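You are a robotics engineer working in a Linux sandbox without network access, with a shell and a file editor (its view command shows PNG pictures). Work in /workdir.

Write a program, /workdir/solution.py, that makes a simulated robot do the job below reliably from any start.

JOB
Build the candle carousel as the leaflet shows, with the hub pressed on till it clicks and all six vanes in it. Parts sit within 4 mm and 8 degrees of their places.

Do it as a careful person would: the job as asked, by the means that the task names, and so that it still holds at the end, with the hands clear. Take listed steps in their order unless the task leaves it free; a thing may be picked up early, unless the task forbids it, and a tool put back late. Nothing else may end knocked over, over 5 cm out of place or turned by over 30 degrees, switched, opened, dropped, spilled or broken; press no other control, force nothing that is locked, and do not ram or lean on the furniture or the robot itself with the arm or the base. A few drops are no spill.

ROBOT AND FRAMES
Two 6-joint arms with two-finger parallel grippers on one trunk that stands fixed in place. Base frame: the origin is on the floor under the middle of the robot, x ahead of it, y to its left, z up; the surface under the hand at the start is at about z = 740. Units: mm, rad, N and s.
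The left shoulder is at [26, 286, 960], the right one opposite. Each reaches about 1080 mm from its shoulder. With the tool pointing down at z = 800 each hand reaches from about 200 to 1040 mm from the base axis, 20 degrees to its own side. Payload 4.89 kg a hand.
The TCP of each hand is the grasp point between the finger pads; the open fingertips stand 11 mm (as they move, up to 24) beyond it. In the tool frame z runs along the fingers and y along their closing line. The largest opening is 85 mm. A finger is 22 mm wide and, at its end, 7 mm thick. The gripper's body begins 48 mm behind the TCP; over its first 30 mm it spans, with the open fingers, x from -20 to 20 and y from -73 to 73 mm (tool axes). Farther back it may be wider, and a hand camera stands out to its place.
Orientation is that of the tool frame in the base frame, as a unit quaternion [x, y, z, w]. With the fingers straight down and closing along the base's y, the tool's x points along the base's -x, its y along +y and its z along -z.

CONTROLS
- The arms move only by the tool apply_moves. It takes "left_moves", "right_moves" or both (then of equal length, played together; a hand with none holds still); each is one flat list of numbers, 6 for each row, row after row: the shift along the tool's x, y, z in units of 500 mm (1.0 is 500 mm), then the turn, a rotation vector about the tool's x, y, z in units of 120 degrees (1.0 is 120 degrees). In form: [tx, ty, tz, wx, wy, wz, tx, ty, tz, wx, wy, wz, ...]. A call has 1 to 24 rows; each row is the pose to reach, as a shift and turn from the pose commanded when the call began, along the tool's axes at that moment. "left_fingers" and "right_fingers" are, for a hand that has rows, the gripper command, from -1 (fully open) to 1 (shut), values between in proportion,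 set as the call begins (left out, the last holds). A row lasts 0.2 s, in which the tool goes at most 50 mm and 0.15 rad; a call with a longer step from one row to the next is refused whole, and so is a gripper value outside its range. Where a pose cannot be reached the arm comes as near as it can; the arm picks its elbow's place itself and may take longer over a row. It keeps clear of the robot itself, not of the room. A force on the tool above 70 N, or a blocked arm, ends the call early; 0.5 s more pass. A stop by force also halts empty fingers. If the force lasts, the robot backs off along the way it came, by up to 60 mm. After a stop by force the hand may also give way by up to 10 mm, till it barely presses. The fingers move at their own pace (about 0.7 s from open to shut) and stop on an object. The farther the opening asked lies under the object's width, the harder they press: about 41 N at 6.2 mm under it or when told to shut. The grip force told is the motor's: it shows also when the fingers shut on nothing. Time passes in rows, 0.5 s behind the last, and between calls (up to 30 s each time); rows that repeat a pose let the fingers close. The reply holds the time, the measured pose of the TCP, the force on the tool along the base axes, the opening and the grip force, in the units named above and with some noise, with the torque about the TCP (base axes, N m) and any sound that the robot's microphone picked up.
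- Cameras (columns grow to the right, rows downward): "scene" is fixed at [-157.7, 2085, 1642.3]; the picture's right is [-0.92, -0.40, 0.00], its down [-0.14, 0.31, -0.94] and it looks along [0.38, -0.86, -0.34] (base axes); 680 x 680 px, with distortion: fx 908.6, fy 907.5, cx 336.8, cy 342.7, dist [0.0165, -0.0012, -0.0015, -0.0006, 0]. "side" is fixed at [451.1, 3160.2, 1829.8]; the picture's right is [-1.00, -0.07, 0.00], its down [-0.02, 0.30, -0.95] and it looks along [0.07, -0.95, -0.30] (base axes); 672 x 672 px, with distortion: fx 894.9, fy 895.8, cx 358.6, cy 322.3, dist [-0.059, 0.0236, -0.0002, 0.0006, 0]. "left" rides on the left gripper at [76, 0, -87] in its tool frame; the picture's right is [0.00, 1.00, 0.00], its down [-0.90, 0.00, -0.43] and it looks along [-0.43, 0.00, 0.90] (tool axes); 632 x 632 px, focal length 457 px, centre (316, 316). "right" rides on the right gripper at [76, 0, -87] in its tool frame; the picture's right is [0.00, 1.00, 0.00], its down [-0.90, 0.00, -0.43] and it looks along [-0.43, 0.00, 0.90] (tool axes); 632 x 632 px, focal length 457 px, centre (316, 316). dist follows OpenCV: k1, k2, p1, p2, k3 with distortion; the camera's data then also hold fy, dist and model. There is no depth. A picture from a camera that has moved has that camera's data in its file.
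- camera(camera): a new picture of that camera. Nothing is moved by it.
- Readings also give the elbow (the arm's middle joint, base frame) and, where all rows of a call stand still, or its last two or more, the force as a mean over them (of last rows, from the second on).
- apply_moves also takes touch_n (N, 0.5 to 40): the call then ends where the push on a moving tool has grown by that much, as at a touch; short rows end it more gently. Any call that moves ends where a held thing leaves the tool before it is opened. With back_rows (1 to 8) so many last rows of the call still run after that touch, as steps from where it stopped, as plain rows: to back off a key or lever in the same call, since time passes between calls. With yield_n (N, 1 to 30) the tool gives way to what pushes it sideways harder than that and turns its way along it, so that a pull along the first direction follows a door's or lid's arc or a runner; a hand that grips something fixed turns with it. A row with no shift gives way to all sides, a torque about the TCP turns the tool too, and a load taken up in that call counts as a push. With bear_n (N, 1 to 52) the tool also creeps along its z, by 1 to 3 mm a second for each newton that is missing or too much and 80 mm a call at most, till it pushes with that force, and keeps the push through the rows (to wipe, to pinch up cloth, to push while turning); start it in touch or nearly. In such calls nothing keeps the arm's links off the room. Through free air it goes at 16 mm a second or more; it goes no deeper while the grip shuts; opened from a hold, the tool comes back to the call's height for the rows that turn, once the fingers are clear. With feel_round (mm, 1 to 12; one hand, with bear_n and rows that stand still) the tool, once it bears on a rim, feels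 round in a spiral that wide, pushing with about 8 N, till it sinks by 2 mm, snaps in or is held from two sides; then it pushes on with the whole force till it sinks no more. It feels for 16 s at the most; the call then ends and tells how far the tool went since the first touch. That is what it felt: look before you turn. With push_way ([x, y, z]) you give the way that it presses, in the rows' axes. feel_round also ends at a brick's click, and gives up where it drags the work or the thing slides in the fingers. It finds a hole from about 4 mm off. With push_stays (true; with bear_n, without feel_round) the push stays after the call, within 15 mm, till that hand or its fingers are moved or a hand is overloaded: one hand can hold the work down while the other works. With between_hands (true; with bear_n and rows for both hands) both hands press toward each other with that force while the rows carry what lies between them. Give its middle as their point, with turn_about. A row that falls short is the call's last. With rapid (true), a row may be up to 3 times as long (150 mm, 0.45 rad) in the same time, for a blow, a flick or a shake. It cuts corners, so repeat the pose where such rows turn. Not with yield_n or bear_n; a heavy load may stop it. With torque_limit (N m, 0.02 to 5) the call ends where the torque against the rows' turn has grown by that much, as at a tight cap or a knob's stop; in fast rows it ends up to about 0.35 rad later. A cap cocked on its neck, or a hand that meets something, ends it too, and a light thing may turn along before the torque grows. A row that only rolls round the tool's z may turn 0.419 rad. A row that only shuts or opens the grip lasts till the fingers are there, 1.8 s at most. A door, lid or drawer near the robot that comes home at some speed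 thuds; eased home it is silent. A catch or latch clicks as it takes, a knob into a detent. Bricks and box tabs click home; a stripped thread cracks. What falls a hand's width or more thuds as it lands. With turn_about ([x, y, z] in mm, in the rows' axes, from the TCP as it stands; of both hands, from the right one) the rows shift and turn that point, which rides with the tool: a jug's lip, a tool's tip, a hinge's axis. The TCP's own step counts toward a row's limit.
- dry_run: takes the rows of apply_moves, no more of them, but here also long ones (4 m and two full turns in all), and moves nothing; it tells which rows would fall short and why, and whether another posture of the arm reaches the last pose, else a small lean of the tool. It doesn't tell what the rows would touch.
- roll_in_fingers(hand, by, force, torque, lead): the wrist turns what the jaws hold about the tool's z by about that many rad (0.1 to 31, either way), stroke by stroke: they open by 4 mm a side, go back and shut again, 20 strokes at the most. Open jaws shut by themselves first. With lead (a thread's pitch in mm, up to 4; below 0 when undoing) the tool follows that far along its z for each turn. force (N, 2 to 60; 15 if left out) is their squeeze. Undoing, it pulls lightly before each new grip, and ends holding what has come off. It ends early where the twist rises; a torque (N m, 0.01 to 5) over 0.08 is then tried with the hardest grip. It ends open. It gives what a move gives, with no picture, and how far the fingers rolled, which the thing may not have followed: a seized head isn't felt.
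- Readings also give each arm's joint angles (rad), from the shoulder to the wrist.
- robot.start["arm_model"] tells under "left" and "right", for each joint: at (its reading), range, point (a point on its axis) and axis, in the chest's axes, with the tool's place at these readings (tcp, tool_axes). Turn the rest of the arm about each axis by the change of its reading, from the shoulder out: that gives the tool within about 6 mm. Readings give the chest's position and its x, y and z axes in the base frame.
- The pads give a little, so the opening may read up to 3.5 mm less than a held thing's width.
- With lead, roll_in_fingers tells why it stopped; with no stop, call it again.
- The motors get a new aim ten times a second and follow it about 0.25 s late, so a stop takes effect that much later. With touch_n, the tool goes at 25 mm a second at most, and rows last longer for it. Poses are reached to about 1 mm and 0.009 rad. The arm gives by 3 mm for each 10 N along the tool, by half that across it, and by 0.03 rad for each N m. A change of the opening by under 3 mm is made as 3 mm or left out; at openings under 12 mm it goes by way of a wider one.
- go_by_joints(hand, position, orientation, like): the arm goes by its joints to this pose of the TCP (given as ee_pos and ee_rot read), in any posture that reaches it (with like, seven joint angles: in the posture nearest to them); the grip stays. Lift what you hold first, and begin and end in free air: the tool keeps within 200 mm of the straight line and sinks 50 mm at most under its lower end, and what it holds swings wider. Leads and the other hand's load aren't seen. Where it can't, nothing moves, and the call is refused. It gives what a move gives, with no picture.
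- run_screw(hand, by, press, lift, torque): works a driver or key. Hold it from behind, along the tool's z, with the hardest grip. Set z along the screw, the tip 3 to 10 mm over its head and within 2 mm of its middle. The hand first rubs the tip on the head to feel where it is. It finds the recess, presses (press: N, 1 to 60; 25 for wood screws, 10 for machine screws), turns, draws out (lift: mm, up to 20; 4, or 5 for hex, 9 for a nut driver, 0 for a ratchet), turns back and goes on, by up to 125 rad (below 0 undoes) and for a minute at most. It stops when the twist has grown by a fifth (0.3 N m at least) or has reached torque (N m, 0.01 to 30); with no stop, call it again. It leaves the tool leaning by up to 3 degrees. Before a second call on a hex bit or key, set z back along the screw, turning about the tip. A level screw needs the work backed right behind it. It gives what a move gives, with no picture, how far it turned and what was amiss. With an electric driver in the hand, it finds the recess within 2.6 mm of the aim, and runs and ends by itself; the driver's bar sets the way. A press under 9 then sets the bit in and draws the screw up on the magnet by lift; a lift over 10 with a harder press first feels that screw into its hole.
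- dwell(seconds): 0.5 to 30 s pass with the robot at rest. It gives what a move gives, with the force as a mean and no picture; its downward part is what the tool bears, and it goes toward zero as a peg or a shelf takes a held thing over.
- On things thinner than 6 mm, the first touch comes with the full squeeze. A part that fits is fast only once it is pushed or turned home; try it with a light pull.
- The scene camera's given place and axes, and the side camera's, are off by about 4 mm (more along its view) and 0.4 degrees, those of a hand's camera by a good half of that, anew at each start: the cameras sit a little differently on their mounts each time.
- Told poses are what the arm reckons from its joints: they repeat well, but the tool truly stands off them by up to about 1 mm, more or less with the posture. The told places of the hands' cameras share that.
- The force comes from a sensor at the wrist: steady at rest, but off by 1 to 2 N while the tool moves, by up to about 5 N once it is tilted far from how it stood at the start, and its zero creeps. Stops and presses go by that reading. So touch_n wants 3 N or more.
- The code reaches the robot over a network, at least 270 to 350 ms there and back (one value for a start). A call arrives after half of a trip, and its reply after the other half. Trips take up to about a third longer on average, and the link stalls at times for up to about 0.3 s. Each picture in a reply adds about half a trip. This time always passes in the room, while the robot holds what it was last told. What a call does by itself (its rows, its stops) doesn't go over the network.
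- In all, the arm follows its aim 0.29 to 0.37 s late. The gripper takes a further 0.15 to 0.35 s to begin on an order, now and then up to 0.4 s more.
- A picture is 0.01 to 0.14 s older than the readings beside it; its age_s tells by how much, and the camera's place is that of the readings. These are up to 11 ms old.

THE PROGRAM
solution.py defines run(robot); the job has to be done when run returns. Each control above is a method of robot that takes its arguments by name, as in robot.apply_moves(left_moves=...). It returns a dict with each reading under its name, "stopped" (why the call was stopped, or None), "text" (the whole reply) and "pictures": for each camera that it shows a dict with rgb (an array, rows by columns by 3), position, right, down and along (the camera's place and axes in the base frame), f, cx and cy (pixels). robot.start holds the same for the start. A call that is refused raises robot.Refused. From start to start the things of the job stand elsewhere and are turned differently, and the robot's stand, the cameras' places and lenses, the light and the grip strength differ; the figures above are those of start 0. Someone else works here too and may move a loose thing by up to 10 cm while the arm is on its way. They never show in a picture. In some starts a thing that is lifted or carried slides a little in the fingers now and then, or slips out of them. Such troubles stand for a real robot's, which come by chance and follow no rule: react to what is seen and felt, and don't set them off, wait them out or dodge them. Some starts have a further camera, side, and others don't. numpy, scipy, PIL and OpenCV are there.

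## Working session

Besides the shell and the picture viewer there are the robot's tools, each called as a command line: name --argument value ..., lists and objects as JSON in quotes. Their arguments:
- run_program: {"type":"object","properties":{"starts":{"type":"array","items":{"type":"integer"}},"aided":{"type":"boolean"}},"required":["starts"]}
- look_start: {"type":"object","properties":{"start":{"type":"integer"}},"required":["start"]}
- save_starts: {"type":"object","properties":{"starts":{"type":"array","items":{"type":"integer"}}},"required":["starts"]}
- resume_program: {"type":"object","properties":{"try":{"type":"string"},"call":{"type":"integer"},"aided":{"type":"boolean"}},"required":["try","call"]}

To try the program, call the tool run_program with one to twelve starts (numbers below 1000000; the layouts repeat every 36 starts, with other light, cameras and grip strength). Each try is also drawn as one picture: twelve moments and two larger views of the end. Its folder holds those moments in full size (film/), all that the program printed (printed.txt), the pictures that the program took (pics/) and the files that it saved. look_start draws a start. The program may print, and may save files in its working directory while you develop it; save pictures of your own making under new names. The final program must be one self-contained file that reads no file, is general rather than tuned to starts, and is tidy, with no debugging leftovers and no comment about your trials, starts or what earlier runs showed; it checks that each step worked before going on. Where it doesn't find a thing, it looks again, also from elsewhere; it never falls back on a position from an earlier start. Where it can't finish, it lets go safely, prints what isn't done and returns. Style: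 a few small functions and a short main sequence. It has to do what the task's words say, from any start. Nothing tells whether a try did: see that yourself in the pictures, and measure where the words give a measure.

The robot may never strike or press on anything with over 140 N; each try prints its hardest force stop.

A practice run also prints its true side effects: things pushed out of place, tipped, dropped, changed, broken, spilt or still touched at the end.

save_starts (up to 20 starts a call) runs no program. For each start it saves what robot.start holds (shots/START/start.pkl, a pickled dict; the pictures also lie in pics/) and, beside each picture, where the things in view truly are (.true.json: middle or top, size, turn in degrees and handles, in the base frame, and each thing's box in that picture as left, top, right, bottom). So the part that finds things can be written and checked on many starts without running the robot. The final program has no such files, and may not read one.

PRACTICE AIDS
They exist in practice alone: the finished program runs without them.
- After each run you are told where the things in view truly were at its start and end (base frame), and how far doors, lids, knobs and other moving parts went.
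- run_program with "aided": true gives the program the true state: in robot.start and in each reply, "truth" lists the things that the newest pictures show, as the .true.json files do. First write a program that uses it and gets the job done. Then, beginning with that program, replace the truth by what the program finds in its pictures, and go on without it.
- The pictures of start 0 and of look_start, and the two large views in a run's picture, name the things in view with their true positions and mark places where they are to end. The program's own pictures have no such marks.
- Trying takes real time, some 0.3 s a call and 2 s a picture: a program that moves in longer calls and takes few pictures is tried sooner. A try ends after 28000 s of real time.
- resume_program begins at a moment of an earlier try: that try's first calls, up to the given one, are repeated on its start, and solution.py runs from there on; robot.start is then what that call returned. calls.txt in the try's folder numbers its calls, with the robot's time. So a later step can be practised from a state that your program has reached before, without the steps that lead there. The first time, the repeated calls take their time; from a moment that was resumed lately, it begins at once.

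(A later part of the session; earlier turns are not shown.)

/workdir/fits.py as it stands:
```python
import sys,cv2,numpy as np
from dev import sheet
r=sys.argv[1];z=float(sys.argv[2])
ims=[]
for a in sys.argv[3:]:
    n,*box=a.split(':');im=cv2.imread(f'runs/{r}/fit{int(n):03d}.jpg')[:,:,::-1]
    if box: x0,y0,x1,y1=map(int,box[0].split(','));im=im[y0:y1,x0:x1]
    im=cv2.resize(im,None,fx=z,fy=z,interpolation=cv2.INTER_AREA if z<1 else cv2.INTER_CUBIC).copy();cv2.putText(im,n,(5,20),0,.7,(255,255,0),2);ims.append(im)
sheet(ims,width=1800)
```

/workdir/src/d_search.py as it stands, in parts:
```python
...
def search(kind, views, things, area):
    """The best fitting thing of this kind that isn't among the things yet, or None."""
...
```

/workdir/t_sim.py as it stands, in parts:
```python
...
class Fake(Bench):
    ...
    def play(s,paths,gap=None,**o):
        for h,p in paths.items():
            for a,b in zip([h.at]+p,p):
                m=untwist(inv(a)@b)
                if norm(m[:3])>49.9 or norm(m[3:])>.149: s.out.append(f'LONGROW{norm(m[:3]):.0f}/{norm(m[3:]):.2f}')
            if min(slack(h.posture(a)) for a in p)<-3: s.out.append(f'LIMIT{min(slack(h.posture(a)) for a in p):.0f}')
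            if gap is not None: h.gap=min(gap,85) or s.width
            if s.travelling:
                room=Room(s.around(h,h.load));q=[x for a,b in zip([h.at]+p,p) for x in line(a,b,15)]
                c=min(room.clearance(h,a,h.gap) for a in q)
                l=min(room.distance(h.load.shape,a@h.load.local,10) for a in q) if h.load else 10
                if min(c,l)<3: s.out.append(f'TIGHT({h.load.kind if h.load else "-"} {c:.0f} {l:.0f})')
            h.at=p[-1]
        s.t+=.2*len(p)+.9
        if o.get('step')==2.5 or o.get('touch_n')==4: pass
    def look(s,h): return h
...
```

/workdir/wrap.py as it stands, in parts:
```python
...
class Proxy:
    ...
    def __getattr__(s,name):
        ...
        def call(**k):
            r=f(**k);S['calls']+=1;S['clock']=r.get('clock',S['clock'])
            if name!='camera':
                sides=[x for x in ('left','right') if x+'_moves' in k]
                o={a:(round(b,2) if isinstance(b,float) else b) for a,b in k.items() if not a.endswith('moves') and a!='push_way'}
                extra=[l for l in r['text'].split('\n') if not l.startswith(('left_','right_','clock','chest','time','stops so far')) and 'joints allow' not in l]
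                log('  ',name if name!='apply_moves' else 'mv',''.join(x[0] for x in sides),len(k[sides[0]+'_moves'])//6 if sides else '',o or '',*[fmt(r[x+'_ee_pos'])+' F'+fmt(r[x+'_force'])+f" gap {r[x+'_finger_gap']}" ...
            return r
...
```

```bash
cd /workdir && cat > lg.py <<'E'
import sys,re
"""lg.py RUN [before] [after] [pattern]: log lines around troubles"""
L=[re.sub(r"'(left|right)_fingers'","f",l.rstrip()).replace("'touch_n'","t").replace('    ',' ').replace('stopped in row','row').replace(' (right hand)','').replace(' (left hand)','') for l in open(f'/workdir/runs/{sys.argv[1]}/log.txt')]
b,a=(int(x) for x in (sys.argv[2:4] or (6,1)));pat=sys.argv[4] if len(sys.argv)>4 else 'TROUBLE|Error'
hit=[i for i,l in enumerate(L) if re.search(pat,l)];last=-1
for i in sorted({j for i in hit for j in range(max(i-b,0),min(i+a+1,len(L)))}):
    if i!=last+1: print('..')
    print(L[i][:230]);last=i
E
for s in 1 2 3 4; do echo "=== $s"; python3 lg.py 013_start$s 6 1; done
```

```text
=== 1
..
[237 462s] mv l 4  (837.6 -55.3 966.8) F(-0.3 0.6 0.4) gap 24.0  head pan, tilt: [0.054, 0.916]
[238 462s]   fit#118 yoke 0.52  d (0.2 -0.0 0.1 -0.1 -0.8 -0.0) at (814.4 -21.8 949.7 0.8 -7.6 124.3)
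[239 465s] mv l 6  (838.1 -52.9 975.0) F(-1.1 0.0 0.8) gap 24.0  head pan, tilt: [0.054, 0.916]
[240 465s]   fit#119 yoke 0.49  d (-0.1 0.1 0.1 -0.1 0.0 -0.1) at (816.5 -21.3 952.8 -0.1 -0.1 124.1)
[240 465s]   fit#120 base 0.65  d (0.0 -0.3 -0.0 0.0 -0.0 0.0) at (816.4 -21.8 739.5 0.0 0.0 -10.9)
[240 465s]   fit#121 turntable 0.00 LOW d (-0.1 0.1 -0.0 0.1 0.1 0.1) at (816.3 -20.8 753.6 0.3 -0.6 33.2)
[240 465s] TROUBLE the turntable is not where it was
[241 465s]   fit#122 yoke 0.46  d (-0.0 -0.0 -0.0 -0.1 0.2 -0.0) at (816.5 -21.3 952.7 0.0 0.1 124.1)
=== 2
..
[52 111s] mv r 21 {f: 0.11} (675.6 -350.6 845.7) F(-0.8 0.5 -0.4) gap 38.5
[53 111s]   fit#15 tree 0.67  d (1.5 -0.2 0.6 0.1 1.2 -0.1) at (683.4 -351.9 739.8 -0.1 1.2 -6.1)
[54 115s] mv r 3 {t: 5} (676.0 -351.8 787.8) F(-0.6 0.5 -0.5) gap 38.5
[55 117s] mv r 1 {f: 1.0} (675.9 -351.9 787.8) F(-0.5 0.3 -0.2) gap 25.3
[56 118s] mv r 3  (676.0 -351.9 847.6) F(-1.1 0.9 -0.2) gap 0.0 STOP row 3: the held thing left the tool; the commanded pose is now the measured one
[57 120s] dwell   {'seconds': 1}
[57 120s] TROUBLE the tree slipped out of the fingers
[58 122s] mv lr 7  (419.9 558.1 1099.0) F(-0.4 0.3 -0.1) gap 85.1
..
[275 524s]   fit#125 yoke 0.49  d (0.2 0.0 0.1 0.1 -0.7 0.1) at (743.6 30.1 950.2 0.1 -23.5 -44.4)
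[276 531s] mv l 24  (775.7 2.9 1026.8) F(-0.2 0.2 -1.0) gap 24.0
[277 533s] mv l 8  (774.2 -0.8 972.3) F(0.1 0.3 -0.6) gap 24.0
[278 533s]   fit#126 yoke 0.58  d (0.5 -0.1 -0.5 0.0 0.6 0.0) at (750.7 23.6 952.9 0.1 0.4 135.5)
[278 533s]   fit#127 base 0.52  d (0.1 -0.6 0.3 -0.0 0.0 -0.1) at (751.0 22.9 740.4 -0.0 0.0 90.5)
[278 533s]   fit#128 turntable 0.00 LOW d (0.0 0.0 0.0 -0.0 -0.0 0.0) at (752.2 21.5 755.5 -4.0 1.4 60.2)
[278 533s] TROUBLE the turntable is not where it was
[279 533s]   fit#129 yoke 0.58  d (-0.0 0.0 -0.0 0.1 0.1 -0.0) at (750.7 23.4 953.3 0.0 0.5 135.6)
..
[317 610s]   fit#141 yoke 0.47  d (-0.0 -0.0 -0.0 -0.2 0.4 -0.1) at (742.3 29.2 950.3 -0.4 23.5 135.3)
[318 617s] mv l 24  (773.6 0.5 994.8) F(-0.4 0.8 -1.1) gap 24.0
[319 619s] mv l 5  (775.9 -3.9 976.2) F(-0.2 0.3 -0.7) gap 24.0
[320 619s]   fit#142 yoke 0.54  d (0.8 0.1 -0.3 0.0 -1.0 -0.0) at (750.3 22.9 954.9 0.1 1.2 -44.7)
[320 619s]   fit#143 base 0.55  d (0.1 -0.5 0.0 -0.1 0.0 -0.0) at (750.9 22.8 740.1 -0.0 -0.0 90.4)
[320 619s]   fit#144 turntable 0.00 LOW d (0.1 0.5 -0.0 0.2 -0.1 0.1) at (751.9 22.1 755.3 -3.1 0.3 61.2)
[320 619s] TROUBLE the turntable is not where it was
=== 3
..
[47 105s] mv r 1 {t: 8} (721.6 32.7 862.2) F(-0.2 0.1 0.3) gap 18.7  head pan, tilt: [0.134, 0.826]
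[48 107s] mv r 6 {t: 8} (722.4 33.1 854.2) F(0.2 0.4 -0.3) gap 18.7 STOP head pan, tilt: [0.134, 0.826] | row 6: touch
[49 109s] mv r 3 {'bear_n': 20} (724.3 33.9 848.6) F(3.7 1.3 17.9) gap 18.7  head pan, tilt: [0.134, 0.826]
[50 111s] mv r 1 {f: 0.23} (724.0 33.7 848.7) F(0.1 0.2 0.2) gap 32.3  head pan, tilt: [0.134, 0.826]
[51 113s] mv r 2  (722.4 32.7 898.7) F(0.0 0.2 0.4) gap 32.3  head pan, tilt: [0.134, 0.826]
[52 113s]   fit#14 snowman 0.45  d (-1.8 -0.3 0.1 0.5 0.2 -1.4) at (725.8 33.4 780.3 0.5 -0.8 -0.3)
[52 113s] TROUBLE the snowman does not sit in its place
[53 115s] mv lr 6  (417.7 558.0 1099.9) F(0.1 -1.1 1.0) gap 25.5  head pan, tilt: [0.134, 0.826]
..
[83 172s] mv r 1 {t: 8} (720.8 33.0 864.4) F(0.4 0.2 -0.3) gap 18.7  head pan, tilt: [0.134, 0.826]
[84 174s] mv r 5 {t: 8} (720.9 33.6 858.7) F(0.5 0.1 1.2) gap 18.7 STOP head pan, tilt: [0.134, 0.826] | row 5: touch
[85 175s] mv r 3 {'bear_n': 20} (722.3 34.0 857.9) F(2.5 0.6 16.7) gap 18.7  head pan, tilt: [0.134, 0.826]
[86 177s] mv r 1 {f: 0.23} (722.3 34.0 858.0) F(-0.1 0.5 0.4) gap 32.3  head pan, tilt: [0.134, 0.826]
[87 179s] mv r 2  (720.0 33.0 908.3) F(0.0 0.2 -0.1) gap 32.3  head pan, tilt: [0.134, 0.826]
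[88 179s]   fit#21 snowman 0.00 LOW d (-3.0 1.5 -0.1 -0.2 -0.6 -0.6) at (723.3 35.1 785.4 0.2 -0.5 -27.4)
[88 179s] TROUBLE the snowman is not where it was
[89 181s] mv lr 5  (420.0 558.1 1098.7) F(0.7 -0.3 0.8) gap 84.7  head pan, tilt: [0.134, 0.826]
..
[137 279s] mv l 1 {t: 8} (654.3 48.2 838.4) F(-0.9 -0.7 2.1) gap 25.5  head pan, tilt: [0.134, 0.826]
[138 282s] mv l 6 {t: 8} (654.0 49.3 828.7) F(-2.9 0.7 7.8) gap 25.5  head pan, tilt: [0.134, 0.826]
[139 284s] mv l 1 {f: 0.07} (654.0 49.3 828.7) F(-1.0 -0.4 2.4) gap 40.1  head pan, tilt: [0.134, 0.826]
[140 285s] mv l 2  (654.0 49.3 886.0) F(-1.6 -0.5 1.4) gap 40.1  head pan, tilt: [0.134, 0.826]
[141 285s]   fit#35 tree 0.67  d (1.7 -0.2 1.1 0.2 0.5 0.4) at (663.9 45.2 783.9 -0.1 0.3 3.8)
[141 285s] == install ('snowman', 'tree')
[141 285s] TROUBLE no way was found to fetch a tree
=== 4
..
[70 150s] mv r 3 {t: 5} (603.0 -338.3 787.2) F(0.7 0.3 0.6) gap 38.4
[71 152s] mv r 1 {f: 1.0} (603.0 -338.3 787.3) F(0.6 0.5 0.6) gap 25.2
[72 154s] mv r 4  (603.0 -338.2 846.8) F(0.7 0.2 0.1) gap 25.2
[73 154s]   fit#23 tree 0.61  d (-0.1 0.1 -2.2 -0.1 0.8 0.1) at (608.7 -338.1 801.7 -0.1 2.0 -0.7)
[74 156s] mv r 24  (603.4 -338.2 997.5) F(0.4 0.0 0.1) gap 0.0 STOP heard: thud | row 5: the held thing left the tool; the commanded pose is now the measured one
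[75 158s] dwell   {'seconds': 1}
[75 158s] TROUBLE the tree slipped out of the fingers
[76 160s] mv lr 3  (420.0 558.5 1101.0) F(0.4 -0.3 -0.4) gap 33.6
..
[266 534s] mv l 2 {t: 8} (769.0 114.0 954.4) F(0.7 0.3 0.1) gap 57.6
[267 537s] mv l 10 {t: 8} (769.4 114.0 937.2) F(0.3 -0.3 2.1) gap 57.6 STOP row 10: touch
[268 538s] mv l 3 {'bear_n': 48} (770.1 113.8 927.2) F(-1.1 -0.2 16.8) gap 56.7  heard: snap
[269 540s] mv l 1 {f: -0.66} (770.0 113.9 927.2) F(0.5 -0.6 0.9) gap 70.8
[270 542s] mv l 2  (769.9 114.4 978.8) F(0.1 0.2 -0.8) gap 70.8
[271 542s]   fit#104 hub 0.31 LOW d (1.7 1.7 0.5 0.9 0.9 2.1) at (772.5 114.9 905.9 1.0 0.7 -21.3)
[271 542s] TROUBLE the hub is not where it was
[272 544s] mv lr 4  (769.6 114.6 1085.4) F(0.3 -0.3 -0.5) gap 70.8
..
[279 555s] mv lr 8 {f: -1.0, f: -1.0} (783.8 427.1 1085.2) F(0.3 0.4 0.4) gap 84.9
[282 559s] mv lr 8 {f: -1.0, f: -1.0} (783.7 126.6 1083.4) F(0.3 -0.1 0.3) gap 84.9
[285 564s] mv lr 13 {f: -1.0, f: -1.0} (723.4 196.8 1085.1) F(0.3 -0.5 0.0) gap 84.9
[288 567s] mv lr 7 {f: -1.0, f: -1.0} (724.1 456.7 1084.6) F(0.1 0.1 0.6) gap 84.9
[290 567s] found 24 ['hub'] (0.8 1.1 2.1 1.8 0.6 3.6) (-2.1 1.6 -2.3 1.0 -0.3 2.8)
[290 567s] == install ('hub',)
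[290 567s] TROUBLE no way was found to fetch a hub
```

```bash
cd /workdir && sed -i "s/'time','stops so far'))/'time','stops so far','head pan'))/" wrap.py && sed -i 's/for l in open/for l in map(lambda l:re.sub(r"head pan, tilt: \\[.*?\\]( \\| )?","",l),open/; s/log.txt.)\]/log.txt'"'"'))]/' lg.py && python3 lg.py 013_start1 0 22 "plan yoke" | cut -c1-150; python3 lg.py 013_start4 0 62 "plan yoke" | cut -c1-150
```

```text
..
[201 391s] plan yoke (836.9 265.4 739.9 0.1 0.2 -1.6) 0.0s left w24 (45 -0 26 180 0 -0) cost 1.1; left w24 (45 -0 26 180 0 -0) cost 0.9;
[202 398s] mv r 24  (420.0 -560.1 1101.8) F(1.2 0.6 0.3) gap 31.2
[203 403s] mv l 21 {f: 0.11} (791.6 265.8 826.0) F(0.6 0.5 -0.2) gap 38.0
[204 403s]   fit#85 yoke 0.76  d (0.3 -0.1 -0.5 -0.1 -0.1 -0.0) at (837.2 265.3 739.4 -0.1 0.1 -1.7)
[205 407s] mv l 3 {t: 5} (792.7 265.9 765.4) F(0.3 0.2 0.4) gap 38.0
[206 409s] mv l 1 {f: 1.0} (792.7 265.8 765.5) F(0.0 0.5 0.5) gap 24.0
[207 411s] mv l 3  (792.6 266.1 825.3) F(-0.2 0.3 -0.6) gap 24.0
[208 411s]   fit#86 yoke 0.61  d (0.1 0.1 0.5 0.0 -0.3 0.1) at (837.5 265.5 799.5 -0.1 -0.1 -1.7)
[209 415s] mv l 15  (790.9 15.1 977.8) F(0.2 0.7 0.2) gap 24.0
[210 415s]   fit#87 yoke 0.57  d (0.0 -0.0 -0.1 -0.1 0.0 -0.0) at (816.0 -21.1 951.7 0.1 0.2 -55.9)
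[210 415s]   fit#88 base 0.68  d (0.2 -0.5 -0.1 -0.0 -0.1 0.0) at (816.7 -22.1 739.6 -0.0 -0.0 -10.9)
[210 415s]   fit#89 turntable 0.74  d (-0.1 -0.3 -0.5 -1.1 -0.4 -1.3) at (817.4 -22.0 754.8 -1.2 -0.7 33.7)
[211 418s] mv l 1 {t: 8} (788.8 15.8 956.4) F(-0.1 0.6 -0.2) gap 24.0
[212 418s]   fit#90 yoke 0.58  d (0.0 -0.0 -0.1 0.0 0.0 0.0) at (813.9 -20.8 930.6 -0.2 -0.2 -55.9)
[212 418s]   fit#91 base 0.69  d (0.0 0.0 -0.2 0.1 0.0 -0.0) at (816.7 -22.0 739.5 0.1 0.1 -10.9)
[212 418s]   fit#92 turntable 0.76  d (0.0 -0.3 -0.0 -0.1 0.1 0.4) at (817.6 -22.2 754.6 -1.2 -0.6 34.1)
[213 421s] mv l 1 {t: 8} (790.3 15.7 936.4) F(-0.3 0.9 0.0) gap 24.0 STOP row 1: touch
[214 423s] mv l 5  (789.5 15.6 977.8) F(-0.3 0.6 -1.2) gap 24.0
[215 423s]   fit#93 yoke 0.56  d (0.6 -0.1 -0.5 -0.4 -4.1 -0.0) at (814.6 -20.6 955.9 0.2 -4.0 -55.9)
[216 426s] mv l 6  (793.1 13.3 978.2) F(0.6 0.5 -0.2) gap 24.0
[217 426s]   fit#94 yoke 0.56  d (-0.0 0.0 -0.0 -0.3 0.1 -0.0) at (817.2 -21.6 953.0 0.5 0.1 -55.8)
[217 426s]   fit#95 base 0.61  d (-0.1 0.2 0.1 -0.1 -0.0 -0.0) at (816.7 -21.8 739.5 -0.0 0.0 -10.9)
[217 426s]   fit#96 turntable 0.73  d (0.0 -0.3 -0.2 -0.4 -0.3 -0.2) at (817.8 -22.2 754.5 -1.7 -0.9 33.8)
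..
[236 470s] plan yoke (810.2 376.6 740.1 0.1 -0.1 -5.7) 0.1s left w24 (45 0 26 180 0 180) cost 1.3; left w24 (45 0 26 180 0 180) cost 0.5;
[237 476s] mv r 24  (421.8 -560.9 1100.3) F(0.0 0.1 0.2) gap 30.9
[238 478s] mv r 3  (420.7 -559.9 1100.3) F(0.5 0.0 0.3) gap 30.9
[239 483s] mv l 21 {f: 0.11} (854.1 372.1 825.4) F(0.5 0.0 0.1) gap 37.5
[240 483s]   fit#87 yoke 0.72  d (0.1 0.2 -0.4 -0.1 0.1 -0.0) at (810.3 376.8 739.8 -0.0 0.1 -5.8)
[241 487s] mv l 3 {t: 5} (855.4 371.7 764.9) F(0.1 0.0 0.5) gap 37.5
[242 489s] mv l 1 {f: 1.0} (855.4 371.7 764.8) F(0.1 0.0 0.7) gap 24.0
[243 490s] mv l 3  (855.2 371.6 825.4) F(0.5 -0.5 -0.8) gap 24.0
[244 490s]   fit#88 yoke 0.68  d (0.2 -0.6 -0.1 0.1 -0.4 0.2) at (810.0 376.1 799.7 0.0 -0.4 -5.9)
[245 495s] mv l 15  (802.6 80.8 979.3) F(0.9 0.3 -0.6) gap 24.0
[246 495s]   fit#89 yoke 0.63  d (-0.0 -0.0 0.0 0.2 -0.0 0.0) at (770.5 113.6 954.0 -0.4 -0.2 -45.9)
[246 495s]   fit#90 base 0.62  d (0.1 0.9 -0.3 -0.0 -0.1 0.1) at (770.0 114.1 740.1 -0.0 0.0 -1.0)
[246 495s]   fit#91 turntable 0.64  d (0.1 -0.3 -0.6 0.1 -0.2 -2.5) at (769.9 113.8 756.0 0.3 0.1 41.9)
[247 498s] mv l 1 {t: 8} (801.9 80.6 956.1) F(0.0 -0.5 0.1) gap 24.0
[248 498s]   fit#92 yoke 0.61  d (-0.0 0.0 0.0 0.1 -0.0 0.0) at (769.8 113.8 931.0 -0.2 0.2 -46.4)
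[248 498s]   fit#93 base 0.60  d (-0.1 -0.1 0.0 0.0 0.0 0.0) at (769.9 114.0 740.1 0.0 0.1 -1.0)
[248 498s]   fit#94 turntable 0.76  d (0.0 0.0 -0.2 0.0 -0.0 -0.1) at (769.8 113.7 755.8 0.4 0.1 41.8)
[249 500s] mv l 1 {t: 8} (803.2 80.3 930.7) F(0.1 0.0 -0.3) gap 24.0
[250 500s]   fit#95 yoke 0.56  d (0.0 0.0 -0.1 -0.0 0.1 -0.0) at (771.1 113.1 905.5 0.2 0.1 -45.8)
[250 500s]   fit#96 base 0.62  d (-0.0 0.2 0.0 0.0 0.0 0.0) at (769.8 114.2 740.1 0.0 0.1 -0.9)
[251 502s] mv l 1 {t: 8} (802.0 80.7 925.5) F(0.1 -0.4 0.0) gap 24.0
[252 502s]   fit#97 yoke 0.57  d (-0.0 0.0 0.1 0.0 -0.1 -0.0) at (769.9 113.9 900.4 -0.2 0.2 -45.8)
[252 502s]   fit#98 base 0.61  d (0.2 0.1 -0.1 -0.0 -0.0 0.0) at (770.0 114.3 740.0 0.0 0.1 -0.9)
[253 504s] mv l 1 {t: 8} (802.8 81.1 925.1) F(0.2 -0.3 -0.6) gap 24.0
[254 507s] mv l 9 {t: 8} (801.8 81.9 907.8) F(-0.5 0.4 6.1) gap 24.0
[255 509s] mv l 1 {f: 0.11} (801.6 81.9 907.8) F(-0.3 0.0 0.6) gap 38.1
[256 510s] mv l 2  (802.1 82.0 964.1) F(0.3 -0.2 -0.2) gap 38.1
[257 510s]   fit#99 yoke 0.63  d (-0.7 0.6 0.6 0.3 0.1 0.4) at (769.5 114.9 882.8 -0.0 0.1 -46.0)
[257 510s] == install ('hub',)
[257 510s] plan hub (748.5 545.6 740.8 0.2 -0.3 9.0) 0.1s left w58 (-0 -0 21 -180 0 -165) cost 1.2; left w58 (-0 -0 21 -180 0 -165) cost 0.1;
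[258 516s] mv l 20 {f: -0.69} (747.9 544.7 820.9) F(0.2 -0.1 0.2) gap 72.0
[259 516s]   fit#100 hub 0.86  d (0.2 -0.3 -0.5 -0.3 0.3 -0.1) at (748.6 545.3 740.2 -0.0 0.0 8.9)
[260 520s] mv l 3 {t: 5} (748.7 543.9 761.3) F(0.5 0.2 0.1) gap 72.0
[261 523s] mv l 1 {f: 1.0} (748.7 543.7 761.5) F(0.4 -0.4 0.4) gap 57.6
[262 524s] mv l 4  (749.1 544.7 821.7) F(0.2 -0.1 -0.5) gap 57.6
[263 524s]   fit#101 hub 0.84  d (-0.5 -0.6 0.5 -0.1 0.3 1.1) at (749.6 545.0 799.7 -0.1 0.3 8.0)
[264 529s] mv l 17  (768.9 113.0 1025.6) F(0.1 0.0 -0.5) gap 57.6
[265 529s]   fit#102 hub 0.83  d (0.0 -0.0 0.0 0.1 0.1 0.1) at (769.1 113.5 1003.9 -0.0 0.2 -23.4)
[265 529s]   fit#103 turntable 0.66  d (0.2 0.1 -0.3 -0.5 -0.2 -0.2) at (770.0 114.2 755.4 -0.1 -0.1 41.6)
[266 534s] mv l 2 {t: 8} (769.0 114.0 954.4) F(0.7 0.3 0.1) gap 57.6
[267 537s] mv l 10 {t: 8} (769.4 114.0 937.2) F(0.3 -0.3 2.1) gap 57.6 STOP row 10: touch
[268 538s] mv l 3 {'bear_n': 48} (770.1 113.8 927.2) F(-1.1 -0.2 16.8) gap 56.7  heard: snap
[269 540s] mv l 1 {f: -0.66} (770.0 113.9 927.2) F(0.5 -0.6 0.9) gap 70.8
[270 542s] mv l 2  (769.9 114.4 978.8) F(0.1 0.2 -0.8) gap 70.8
[271 542s]   fit#104 hub 0.31 LOW d (1.7 1.7 0.5 0.9 0.9 2.1) at (772.5 114.9 905.9 1.0 0.7 -21.3)
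[271 542s] TROUBLE the hub is not where it was
[272 544s] mv lr 4  (769.6 114.6 1085.4) F(0.3 -0.3 -0.5) gap 70.8
[273 548s] mv lr 13 {f: -1.0, f: -1.0} (502.7 127.7 1083.8) F(0.8 0.3 0.2) gap 84.9
[276 552s] mv lr 9 {f: -1.0, f: -1.0} (503.2 427.2 1085.4) F(0.9 -0.1 -0.1) gap 84.9
[279 555s] mv lr 8 {f: -1.0, f: -1.0} (783.8 427.1 1085.2) F(0.3 0.4 0.4) gap 84.9
[282 559s] mv lr 8 {f: -1.0, f: -1.0} (783.7 126.6 1083.4) F(0.3 -0.1 0.3) gap 84.9
[285 564s] mv lr 13 {f: -1.0, f: -1.0} (723.4 196.8 1085.1) F(0.3 -0.5 0.0) gap 84.9
[288 567s] mv lr 7 {f: -1.0, f: -1.0} (724.1 456.7 1084.6) F(0.1 0.1 0.6) gap 84.9
[290 567s] found 24 ['hub'] (0.8 1.1 2.1 1.8 0.6 3.6) (-2.1 1.6 -2.3 1.0 -0.3 2.8)
[290 567s] == install ('hub',)
[290 567s] TROUBLE no way was found to fetch a hub
```

```bash
cd /workdir && python3 lg.py 013_start1 0 62 "fit#96 " | grep -v base | cut -c1-130 | head -44; python3 fits.py 013_start1 0.7 89 92 96 121; cp v/m.png v/m1.png;  python3 fits.py 013_start4 0.7 94 103 104 ; python3 -c "
import cv2,numpy as np
a=cv2.imread('v/m1.png');b=cv2.imread('v/m.png');cv2.imwrite('v/m.png',np.vstack([a,np.pad(b,((0,0),(0,a.shape[1]-b.shape[1]),(0,0)))]))"
```

```text
..
[217 426s]   fit#96 turntable 0.73  d (0.0 -0.3 -0.2 -0.4 -0.3 -0.2) at (817.8 -22.2 754.5 -1.7 -0.9 33.8)
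[218 428s] mv l 1 {t: 8} (788.9 14.8 955.9) F(0.3 0.3 -0.7) gap 24.0
[219 428s]   fit#97 yoke 0.54  d (0.0 -0.0 -0.1 -0.0 0.0 -0.0) at (812.5 -20.4 930.5 -0.0 0.1 -56.2)
[219 428s]   fit#99 turntable 0.68  d (-0.2 -0.3 0.2 -0.5 0.5 0.0) at (817.8 -22.6 754.6 -2.2 -0.4 33.9)
[220 432s] mv l 1 {t: 8} (790.1 16.7 936.5) F(0.2 0.3 -1.3) gap 24.0 STOP row 1: touch
[221 434s] mv l 5  (789.9 16.5 978.1) F(0.1 0.7 -0.9) gap 24.0
[222 434s]   fit#100 yoke 0.53  d (0.0 -0.0 -0.0 -0.1 -5.2 0.1) at (814.1 -19.2 956.7 0.1 -4.9 -55.7)
[223 439s] mv l 17  (781.5 -45.3 977.6) F(-0.7 0.6 -0.3) gap 24.0
[224 439s]   fit#101 yoke 0.55  d (0.1 -0.1 0.2 0.5 -0.1 -0.1) at (816.1 -21.6 953.0 -0.7 -0.4 34.1)
[224 439s]   fit#103 turntable 0.55  d (0.1 0.9 0.2 0.5 0.0 -1.8) at (817.3 -21.5 754.9 -1.6 -0.4 32.0)
[225 442s] mv l 1 {t: 8} (779.0 -43.1 955.8) F(-0.4 0.3 -0.5) gap 24.0
[226 442s]   fit#104 yoke 0.55  d (0.0 0.0 -0.0 0.6 0.0 0.1) at (813.5 -19.0 930.8 -0.7 0.2 34.1)
[226 442s]   fit#106 turntable 0.50  d (0.1 0.4 -0.1 0.7 -0.2 1.4) at (817.6 -21.0 754.9 -0.9 -0.6 33.4)
[227 445s] mv l 1 {t: 8} (779.8 -45.2 933.4) F(-1.0 -0.2 6.2) gap 24.0
[228 445s]   fit#107 yoke 0.53  d (0.4 0.0 -0.3 -0.1 -4.7 0.1) at (815.0 -20.8 913.0 -0.4 -5.3 34.0)
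[229 448s] mv l 4  (779.6 -44.8 969.4) F(-1.1 0.0 -0.7) gap 24.0
[230 448s]   fit#109 yoke 0.55  d (0.2 0.1 -0.4 -0.2 0.4 -0.0) at (814.3 -20.3 948.6 0.1 -4.4 34.0)
[231 453s] mv l 17  (840.1 -56.2 977.5) F(-0.3 0.2 0.8) gap 24.0
[232 453s]   fit#110 yoke 0.51  d (0.1 -0.0 -0.2 0.0 -0.1 -0.1) at (817.2 -21.9 953.8 -0.2 -0.2 124.0)
[232 453s]   fit#112 turntable 0.72  d (-0.2 0.5 -0.4 0.5 0.1 -0.2) at (816.5 -20.6 754.3 -0.5 -0.5 33.4)
[233 456s] mv l 1 {t: 8} (836.7 -53.4 953.7) F(-0.3 0.1 0.8) gap 24.0
[234 456s]   fit#113 yoke 0.53  d (-0.1 -0.0 0.1 0.1 -0.2 0.0) at (814.2 -19.3 930.1 -0.3 -0.4 124.0)
[234 456s]   fit#115 turntable 0.64  d (0.1 0.3 -0.5 0.7 -0.1 -0.2) at (816.7 -20.6 753.7 0.2 -0.7 33.0)
[235 459s] mv l 1 {t: 8} (837.4 -55.4 932.1) F(-0.2 -0.1 8.1) gap 24.0
[236 459s]   fit#116 yoke 0.46  d (1.1 0.1 -0.7 -0.1 -6.9 0.0) at (814.0 -21.2 914.1 0.5 -7.0 124.4)
[237 462s] mv l 4  (837.6 -55.3 966.8) F(-0.3 0.6 0.4) gap 24.0
[238 462s]   fit#118 yoke 0.52  d (0.2 -0.0 0.1 -0.1 -0.8 -0.0) at (814.4 -21.8 949.7 0.8 -7.6 124.3)
[239 465s] mv l 6  (838.1 -52.9 975.0) F(-1.1 0.0 0.8) gap 24.0
[240 465s]   fit#119 yoke 0.49  d (-0.1 0.1 0.1 -0.1 0.0 -0.1) at (816.5 -21.3 952.8 -0.1 -0.1 124.1)
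[240 465s]   fit#121 turntable 0.00 LOW d (-0.1 0.1 -0.0 0.1 0.1 0.1) at (816.3 -20.8 753.6 0.3 -0.6 33.2)
[240 465s] TROUBLE the turntable is not where it was
[241 465s]   fit#122 yoke 0.46  d (-0.0 -0.0 -0.0 -0.1 0.2 -0.0) at (816.5 -21.3 952.7 0.0 0.1 124.1)
[242 465s]   fit#123 yoke 0.46  d (-0.0 0.0 0.0 -0.0 -0.1 -0.1) at (816.4 -21.3 952.7 0.1 0.1 124.1)
[243 465s]   fit#124 yoke 0.46  d (-0.0 -0.0 -0.0 -0.1 0.2 0.0) at (816.4 -21.3 952.6 0.1 0.3 124.1)
[244 465s]   fit#125 yoke 0.48  d (0.0 -0.0 0.1 -0.1 -0.3 -0.0) at (816.4 -21.3 952.8 0.2 -0.1 124.1)
[245 465s]   fit#126 yoke 0.47  d (-0.0 0.0 -0.0 -0.1 0.0 -0.1) at (816.4 -21.4 952.8 0.3 -0.0 124.1)
[246 465s]   fit#127 yoke 0.46  d (-0.0 0.0 -0.0 -0.1 0.1 -0.0) at (816.4 -21.4 952.8 0.4 0.0 124.2)
[247 465s]   fit#128 yoke 0.47  d (0.0 -0.0 -0.0 -0.1 0.0 -0.0) at (816.4 -21.4 952.8 0.4 0.1 124.1)
[248 481s] mv l 24  (447.6 557.4 1105.4) F(0.4 0.8 0.4) gap 24.0
[249 483s] mv l 4  (420.9 560.0 1099.8) F(0.5 0.7 0.0) gap 24.0
```

View /workdir/v/m.png

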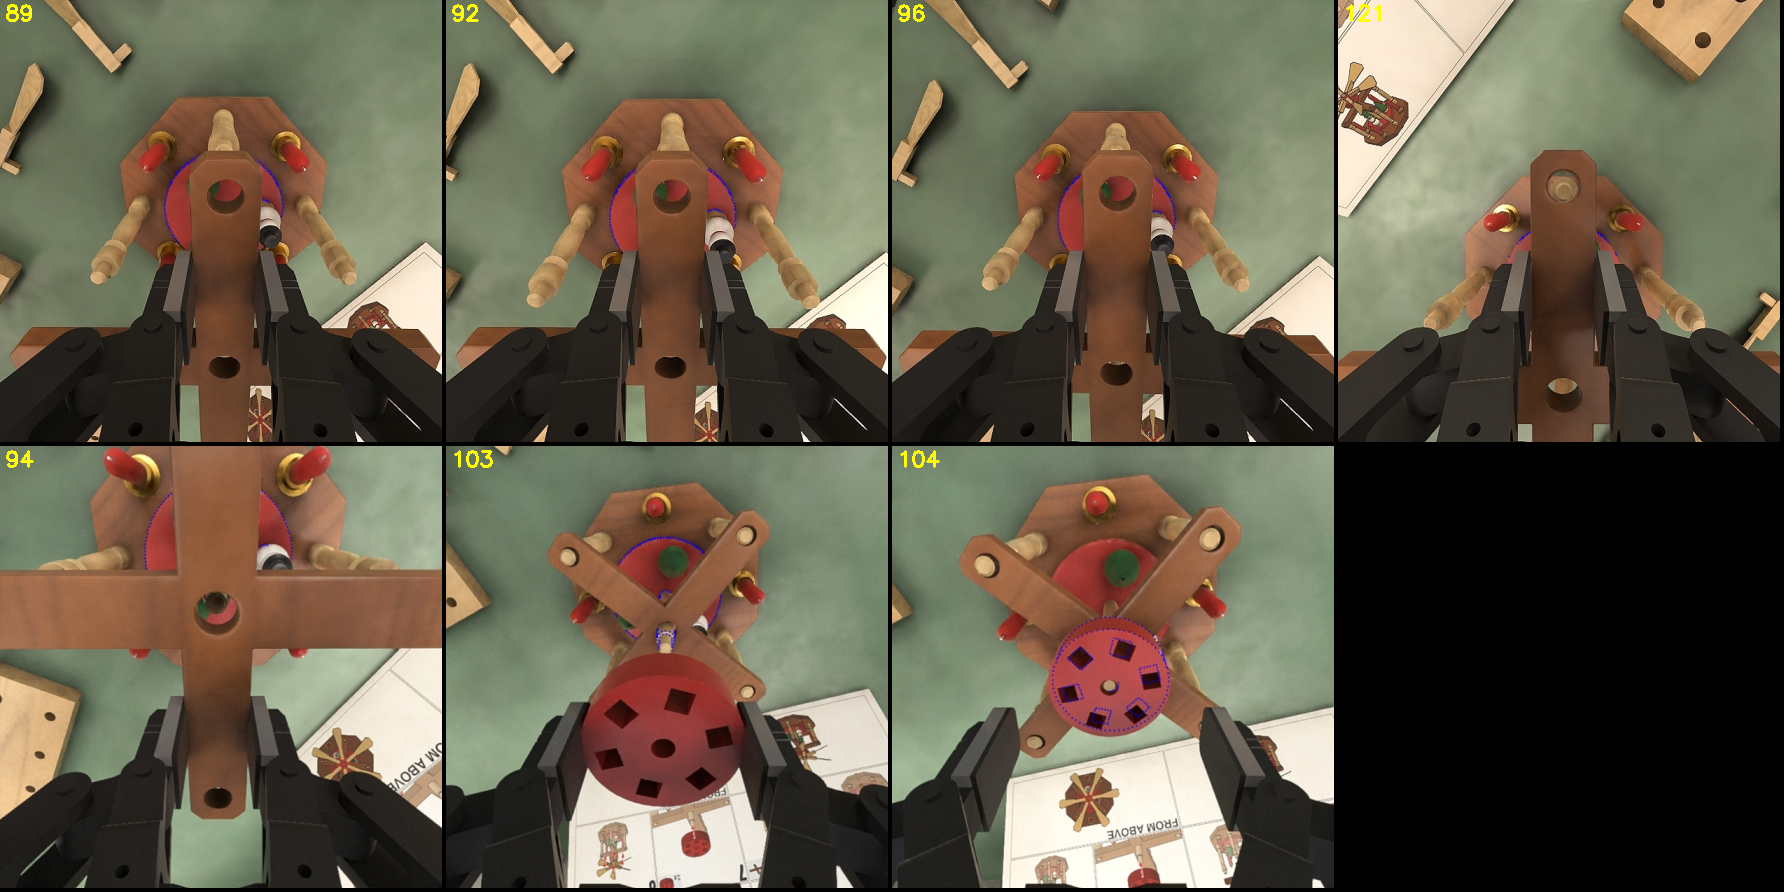

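```bash
cd /workdir && python3 lg.py 013_start3 0 12 "fit#(8|15) " | cut -c1-130;  python3 lg.py 013_start3 4 0 "^.84 " | cut -c1-130; python3 fits.py 013_start3 1.3 9:200,150,440,500 10:200,150,440,500 12:200,150,440,500 14:200,150,440,500 15:200,150,440,500 16:200,150,440,500 19:200,150,440,500 20:200,150,440,500 21:200,150,440,500
```

```text
..
[38 86s]   fit#8 snowman 0.52  d (0.9 -0.7 0.4 0.1 0.3 -1.9) at (557.4 -264.4 739.6 0.1 0.3 -2.5)
[39 90s] mv r 3 {t: 5} (558.1 -264.8 806.1) F(-0.1 0.4 0.2) gap 32.6
[40 92s] mv r 1 {f: 1.0} (558.0 -264.8 806.0) F(0.1 0.4 0.4) gap 18.7
[41 94s] mv r 4  (558.1 -264.6 865.0) F(0.1 0.3 -0.2) gap 18.7
[42 94s]   fit#9 snowman 0.53  d (0.1 -0.5 -0.8 -0.3 0.3 0.0) at (557.0 -264.1 800.7 0.4 0.7 -2.4)
[43 100s] mv r 19  (723.8 33.3 878.3) F(0.0 0.3 0.4) gap 18.7
[44 100s]   fit#10 snowman 0.46  d (-1.0 0.2 2.6 -0.2 -0.8 -0.0) at (724.9 33.0 811.0 0.1 -0.7 1.6)
[44 100s]   fit#11 turntable 0.82  d (0.0 -0.4 -0.0 -0.1 -0.2 0.0) at (689.2 22.4 755.2 0.0 -0.0 16.5)
[45 103s] mv r 1 {t: 8} (723.6 33.0 860.3) F(0.0 0.4 0.5) gap 18.7
[46 103s]   fit#12 snowman 0.47  d (-1.2 -0.0 1.4 -0.0 1.1 -0.0) at (724.3 32.9 791.8 0.1 0.9 1.6)
[46 103s]   fit#13 turntable 0.81  d (0.1 -0.1 0.3 0.0 -0.0 -0.0) at (689.3 22.4 755.4 0.0 -0.0 16.5)
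[47 105s] mv r 1 {t: 8} (721.6 32.7 862.2) F(-0.2 0.1 0.3) gap 18.7
[48 107s] mv r 6 {t: 8} (722.4 33.1 854.2) F(0.2 0.4 -0.3) gap 18.7 STOP row 6: touch
..
[74 154s]   fit#15 snowman 0.35  d (1.0 0.0 -0.1 0.3 -0.8 -0.3) at (724.0 33.2 784.2 0.1 -0.8 2.5)
[75 158s] mv r 3 {t: 5} (724.0 32.6 853.0) F(-0.1 0.4 0.4) gap 33.3
[76 160s] mv r 1 {f: 1.0} (724.0 32.6 853.0) F(0.2 0.3 0.6) gap 18.7
[77 162s] mv r 4  (723.6 32.7 913.1) F(-0.1 0.3 0.0) gap 18.7
[78 162s]   fit#16 snowman 0.49  d (-0.8 -0.5 0.5 -0.4 1.6 -0.0) at (723.4 33.2 844.3 -0.0 0.9 2.5)
[79 167s] mv r 14  (722.7 32.9 884.0) F(0.1 0.2 -0.2) gap 18.7
[80 167s]   fit#17 snowman 0.50  d (-1.2 -0.0 2.5 -0.6 -0.0 0.0) at (725.3 33.1 812.8 0.5 -0.0 -28.5)
[80 167s]   fit#18 turntable 0.86  d (0.5 -0.8 -0.2 -0.0 -0.1 1.6) at (689.6 21.7 755.4 -0.1 -0.2 18.1)
[81 169s] mv r 1 {t: 8} (720.7 33.0 864.2) F(0.0 0.5 0.1) gap 18.7
[82 169s]   fit#19 snowman 0.45  d (-1.0 0.1 1.3 -0.0 0.6 -0.0) at (723.7 32.6 791.9 -0.2 0.2 -26.9)
[82 169s]   fit#20 turntable 0.83  d (-0.3 0.1 0.1 0.1 0.3 -0.1) at (689.3 21.7 755.5 0.1 0.1 18.1)
[83 172s] mv r 1 {t: 8} (720.8 33.0 864.4) F(0.4 0.2 -0.3) gap 18.7
[84 174s] mv r 5 {t: 8} (720.9 33.6 858.7) F(0.5 0.1 1.2) gap 18.7 STOP row 5: touch
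..
[81 169s] mv r 1 {t: 8} (720.7 33.0 864.2) F(0.0 0.5 0.1) gap 18.7
[82 169s]   fit#19 snowman 0.45  d (-1.0 0.1 1.3 -0.0 0.6 -0.0) at (723.7 32.6 791.9 -0.2 0.2 -26.9)
[82 169s]   fit#20 turntable 0.83  d (-0.3 0.1 0.1 0.1 0.3 -0.1) at (689.3 21.7 755.5 0.1 0.1 18.1)
[83 172s] mv r 1 {t: 8} (720.8 33.0 864.4) F(0.4 0.2 -0.3) gap 18.7
[84 174s] mv r 5 {t: 8} (720.9 33.6 858.7) F(0.5 0.1 1.2) gap 18.7 STOP row 5: touch
```

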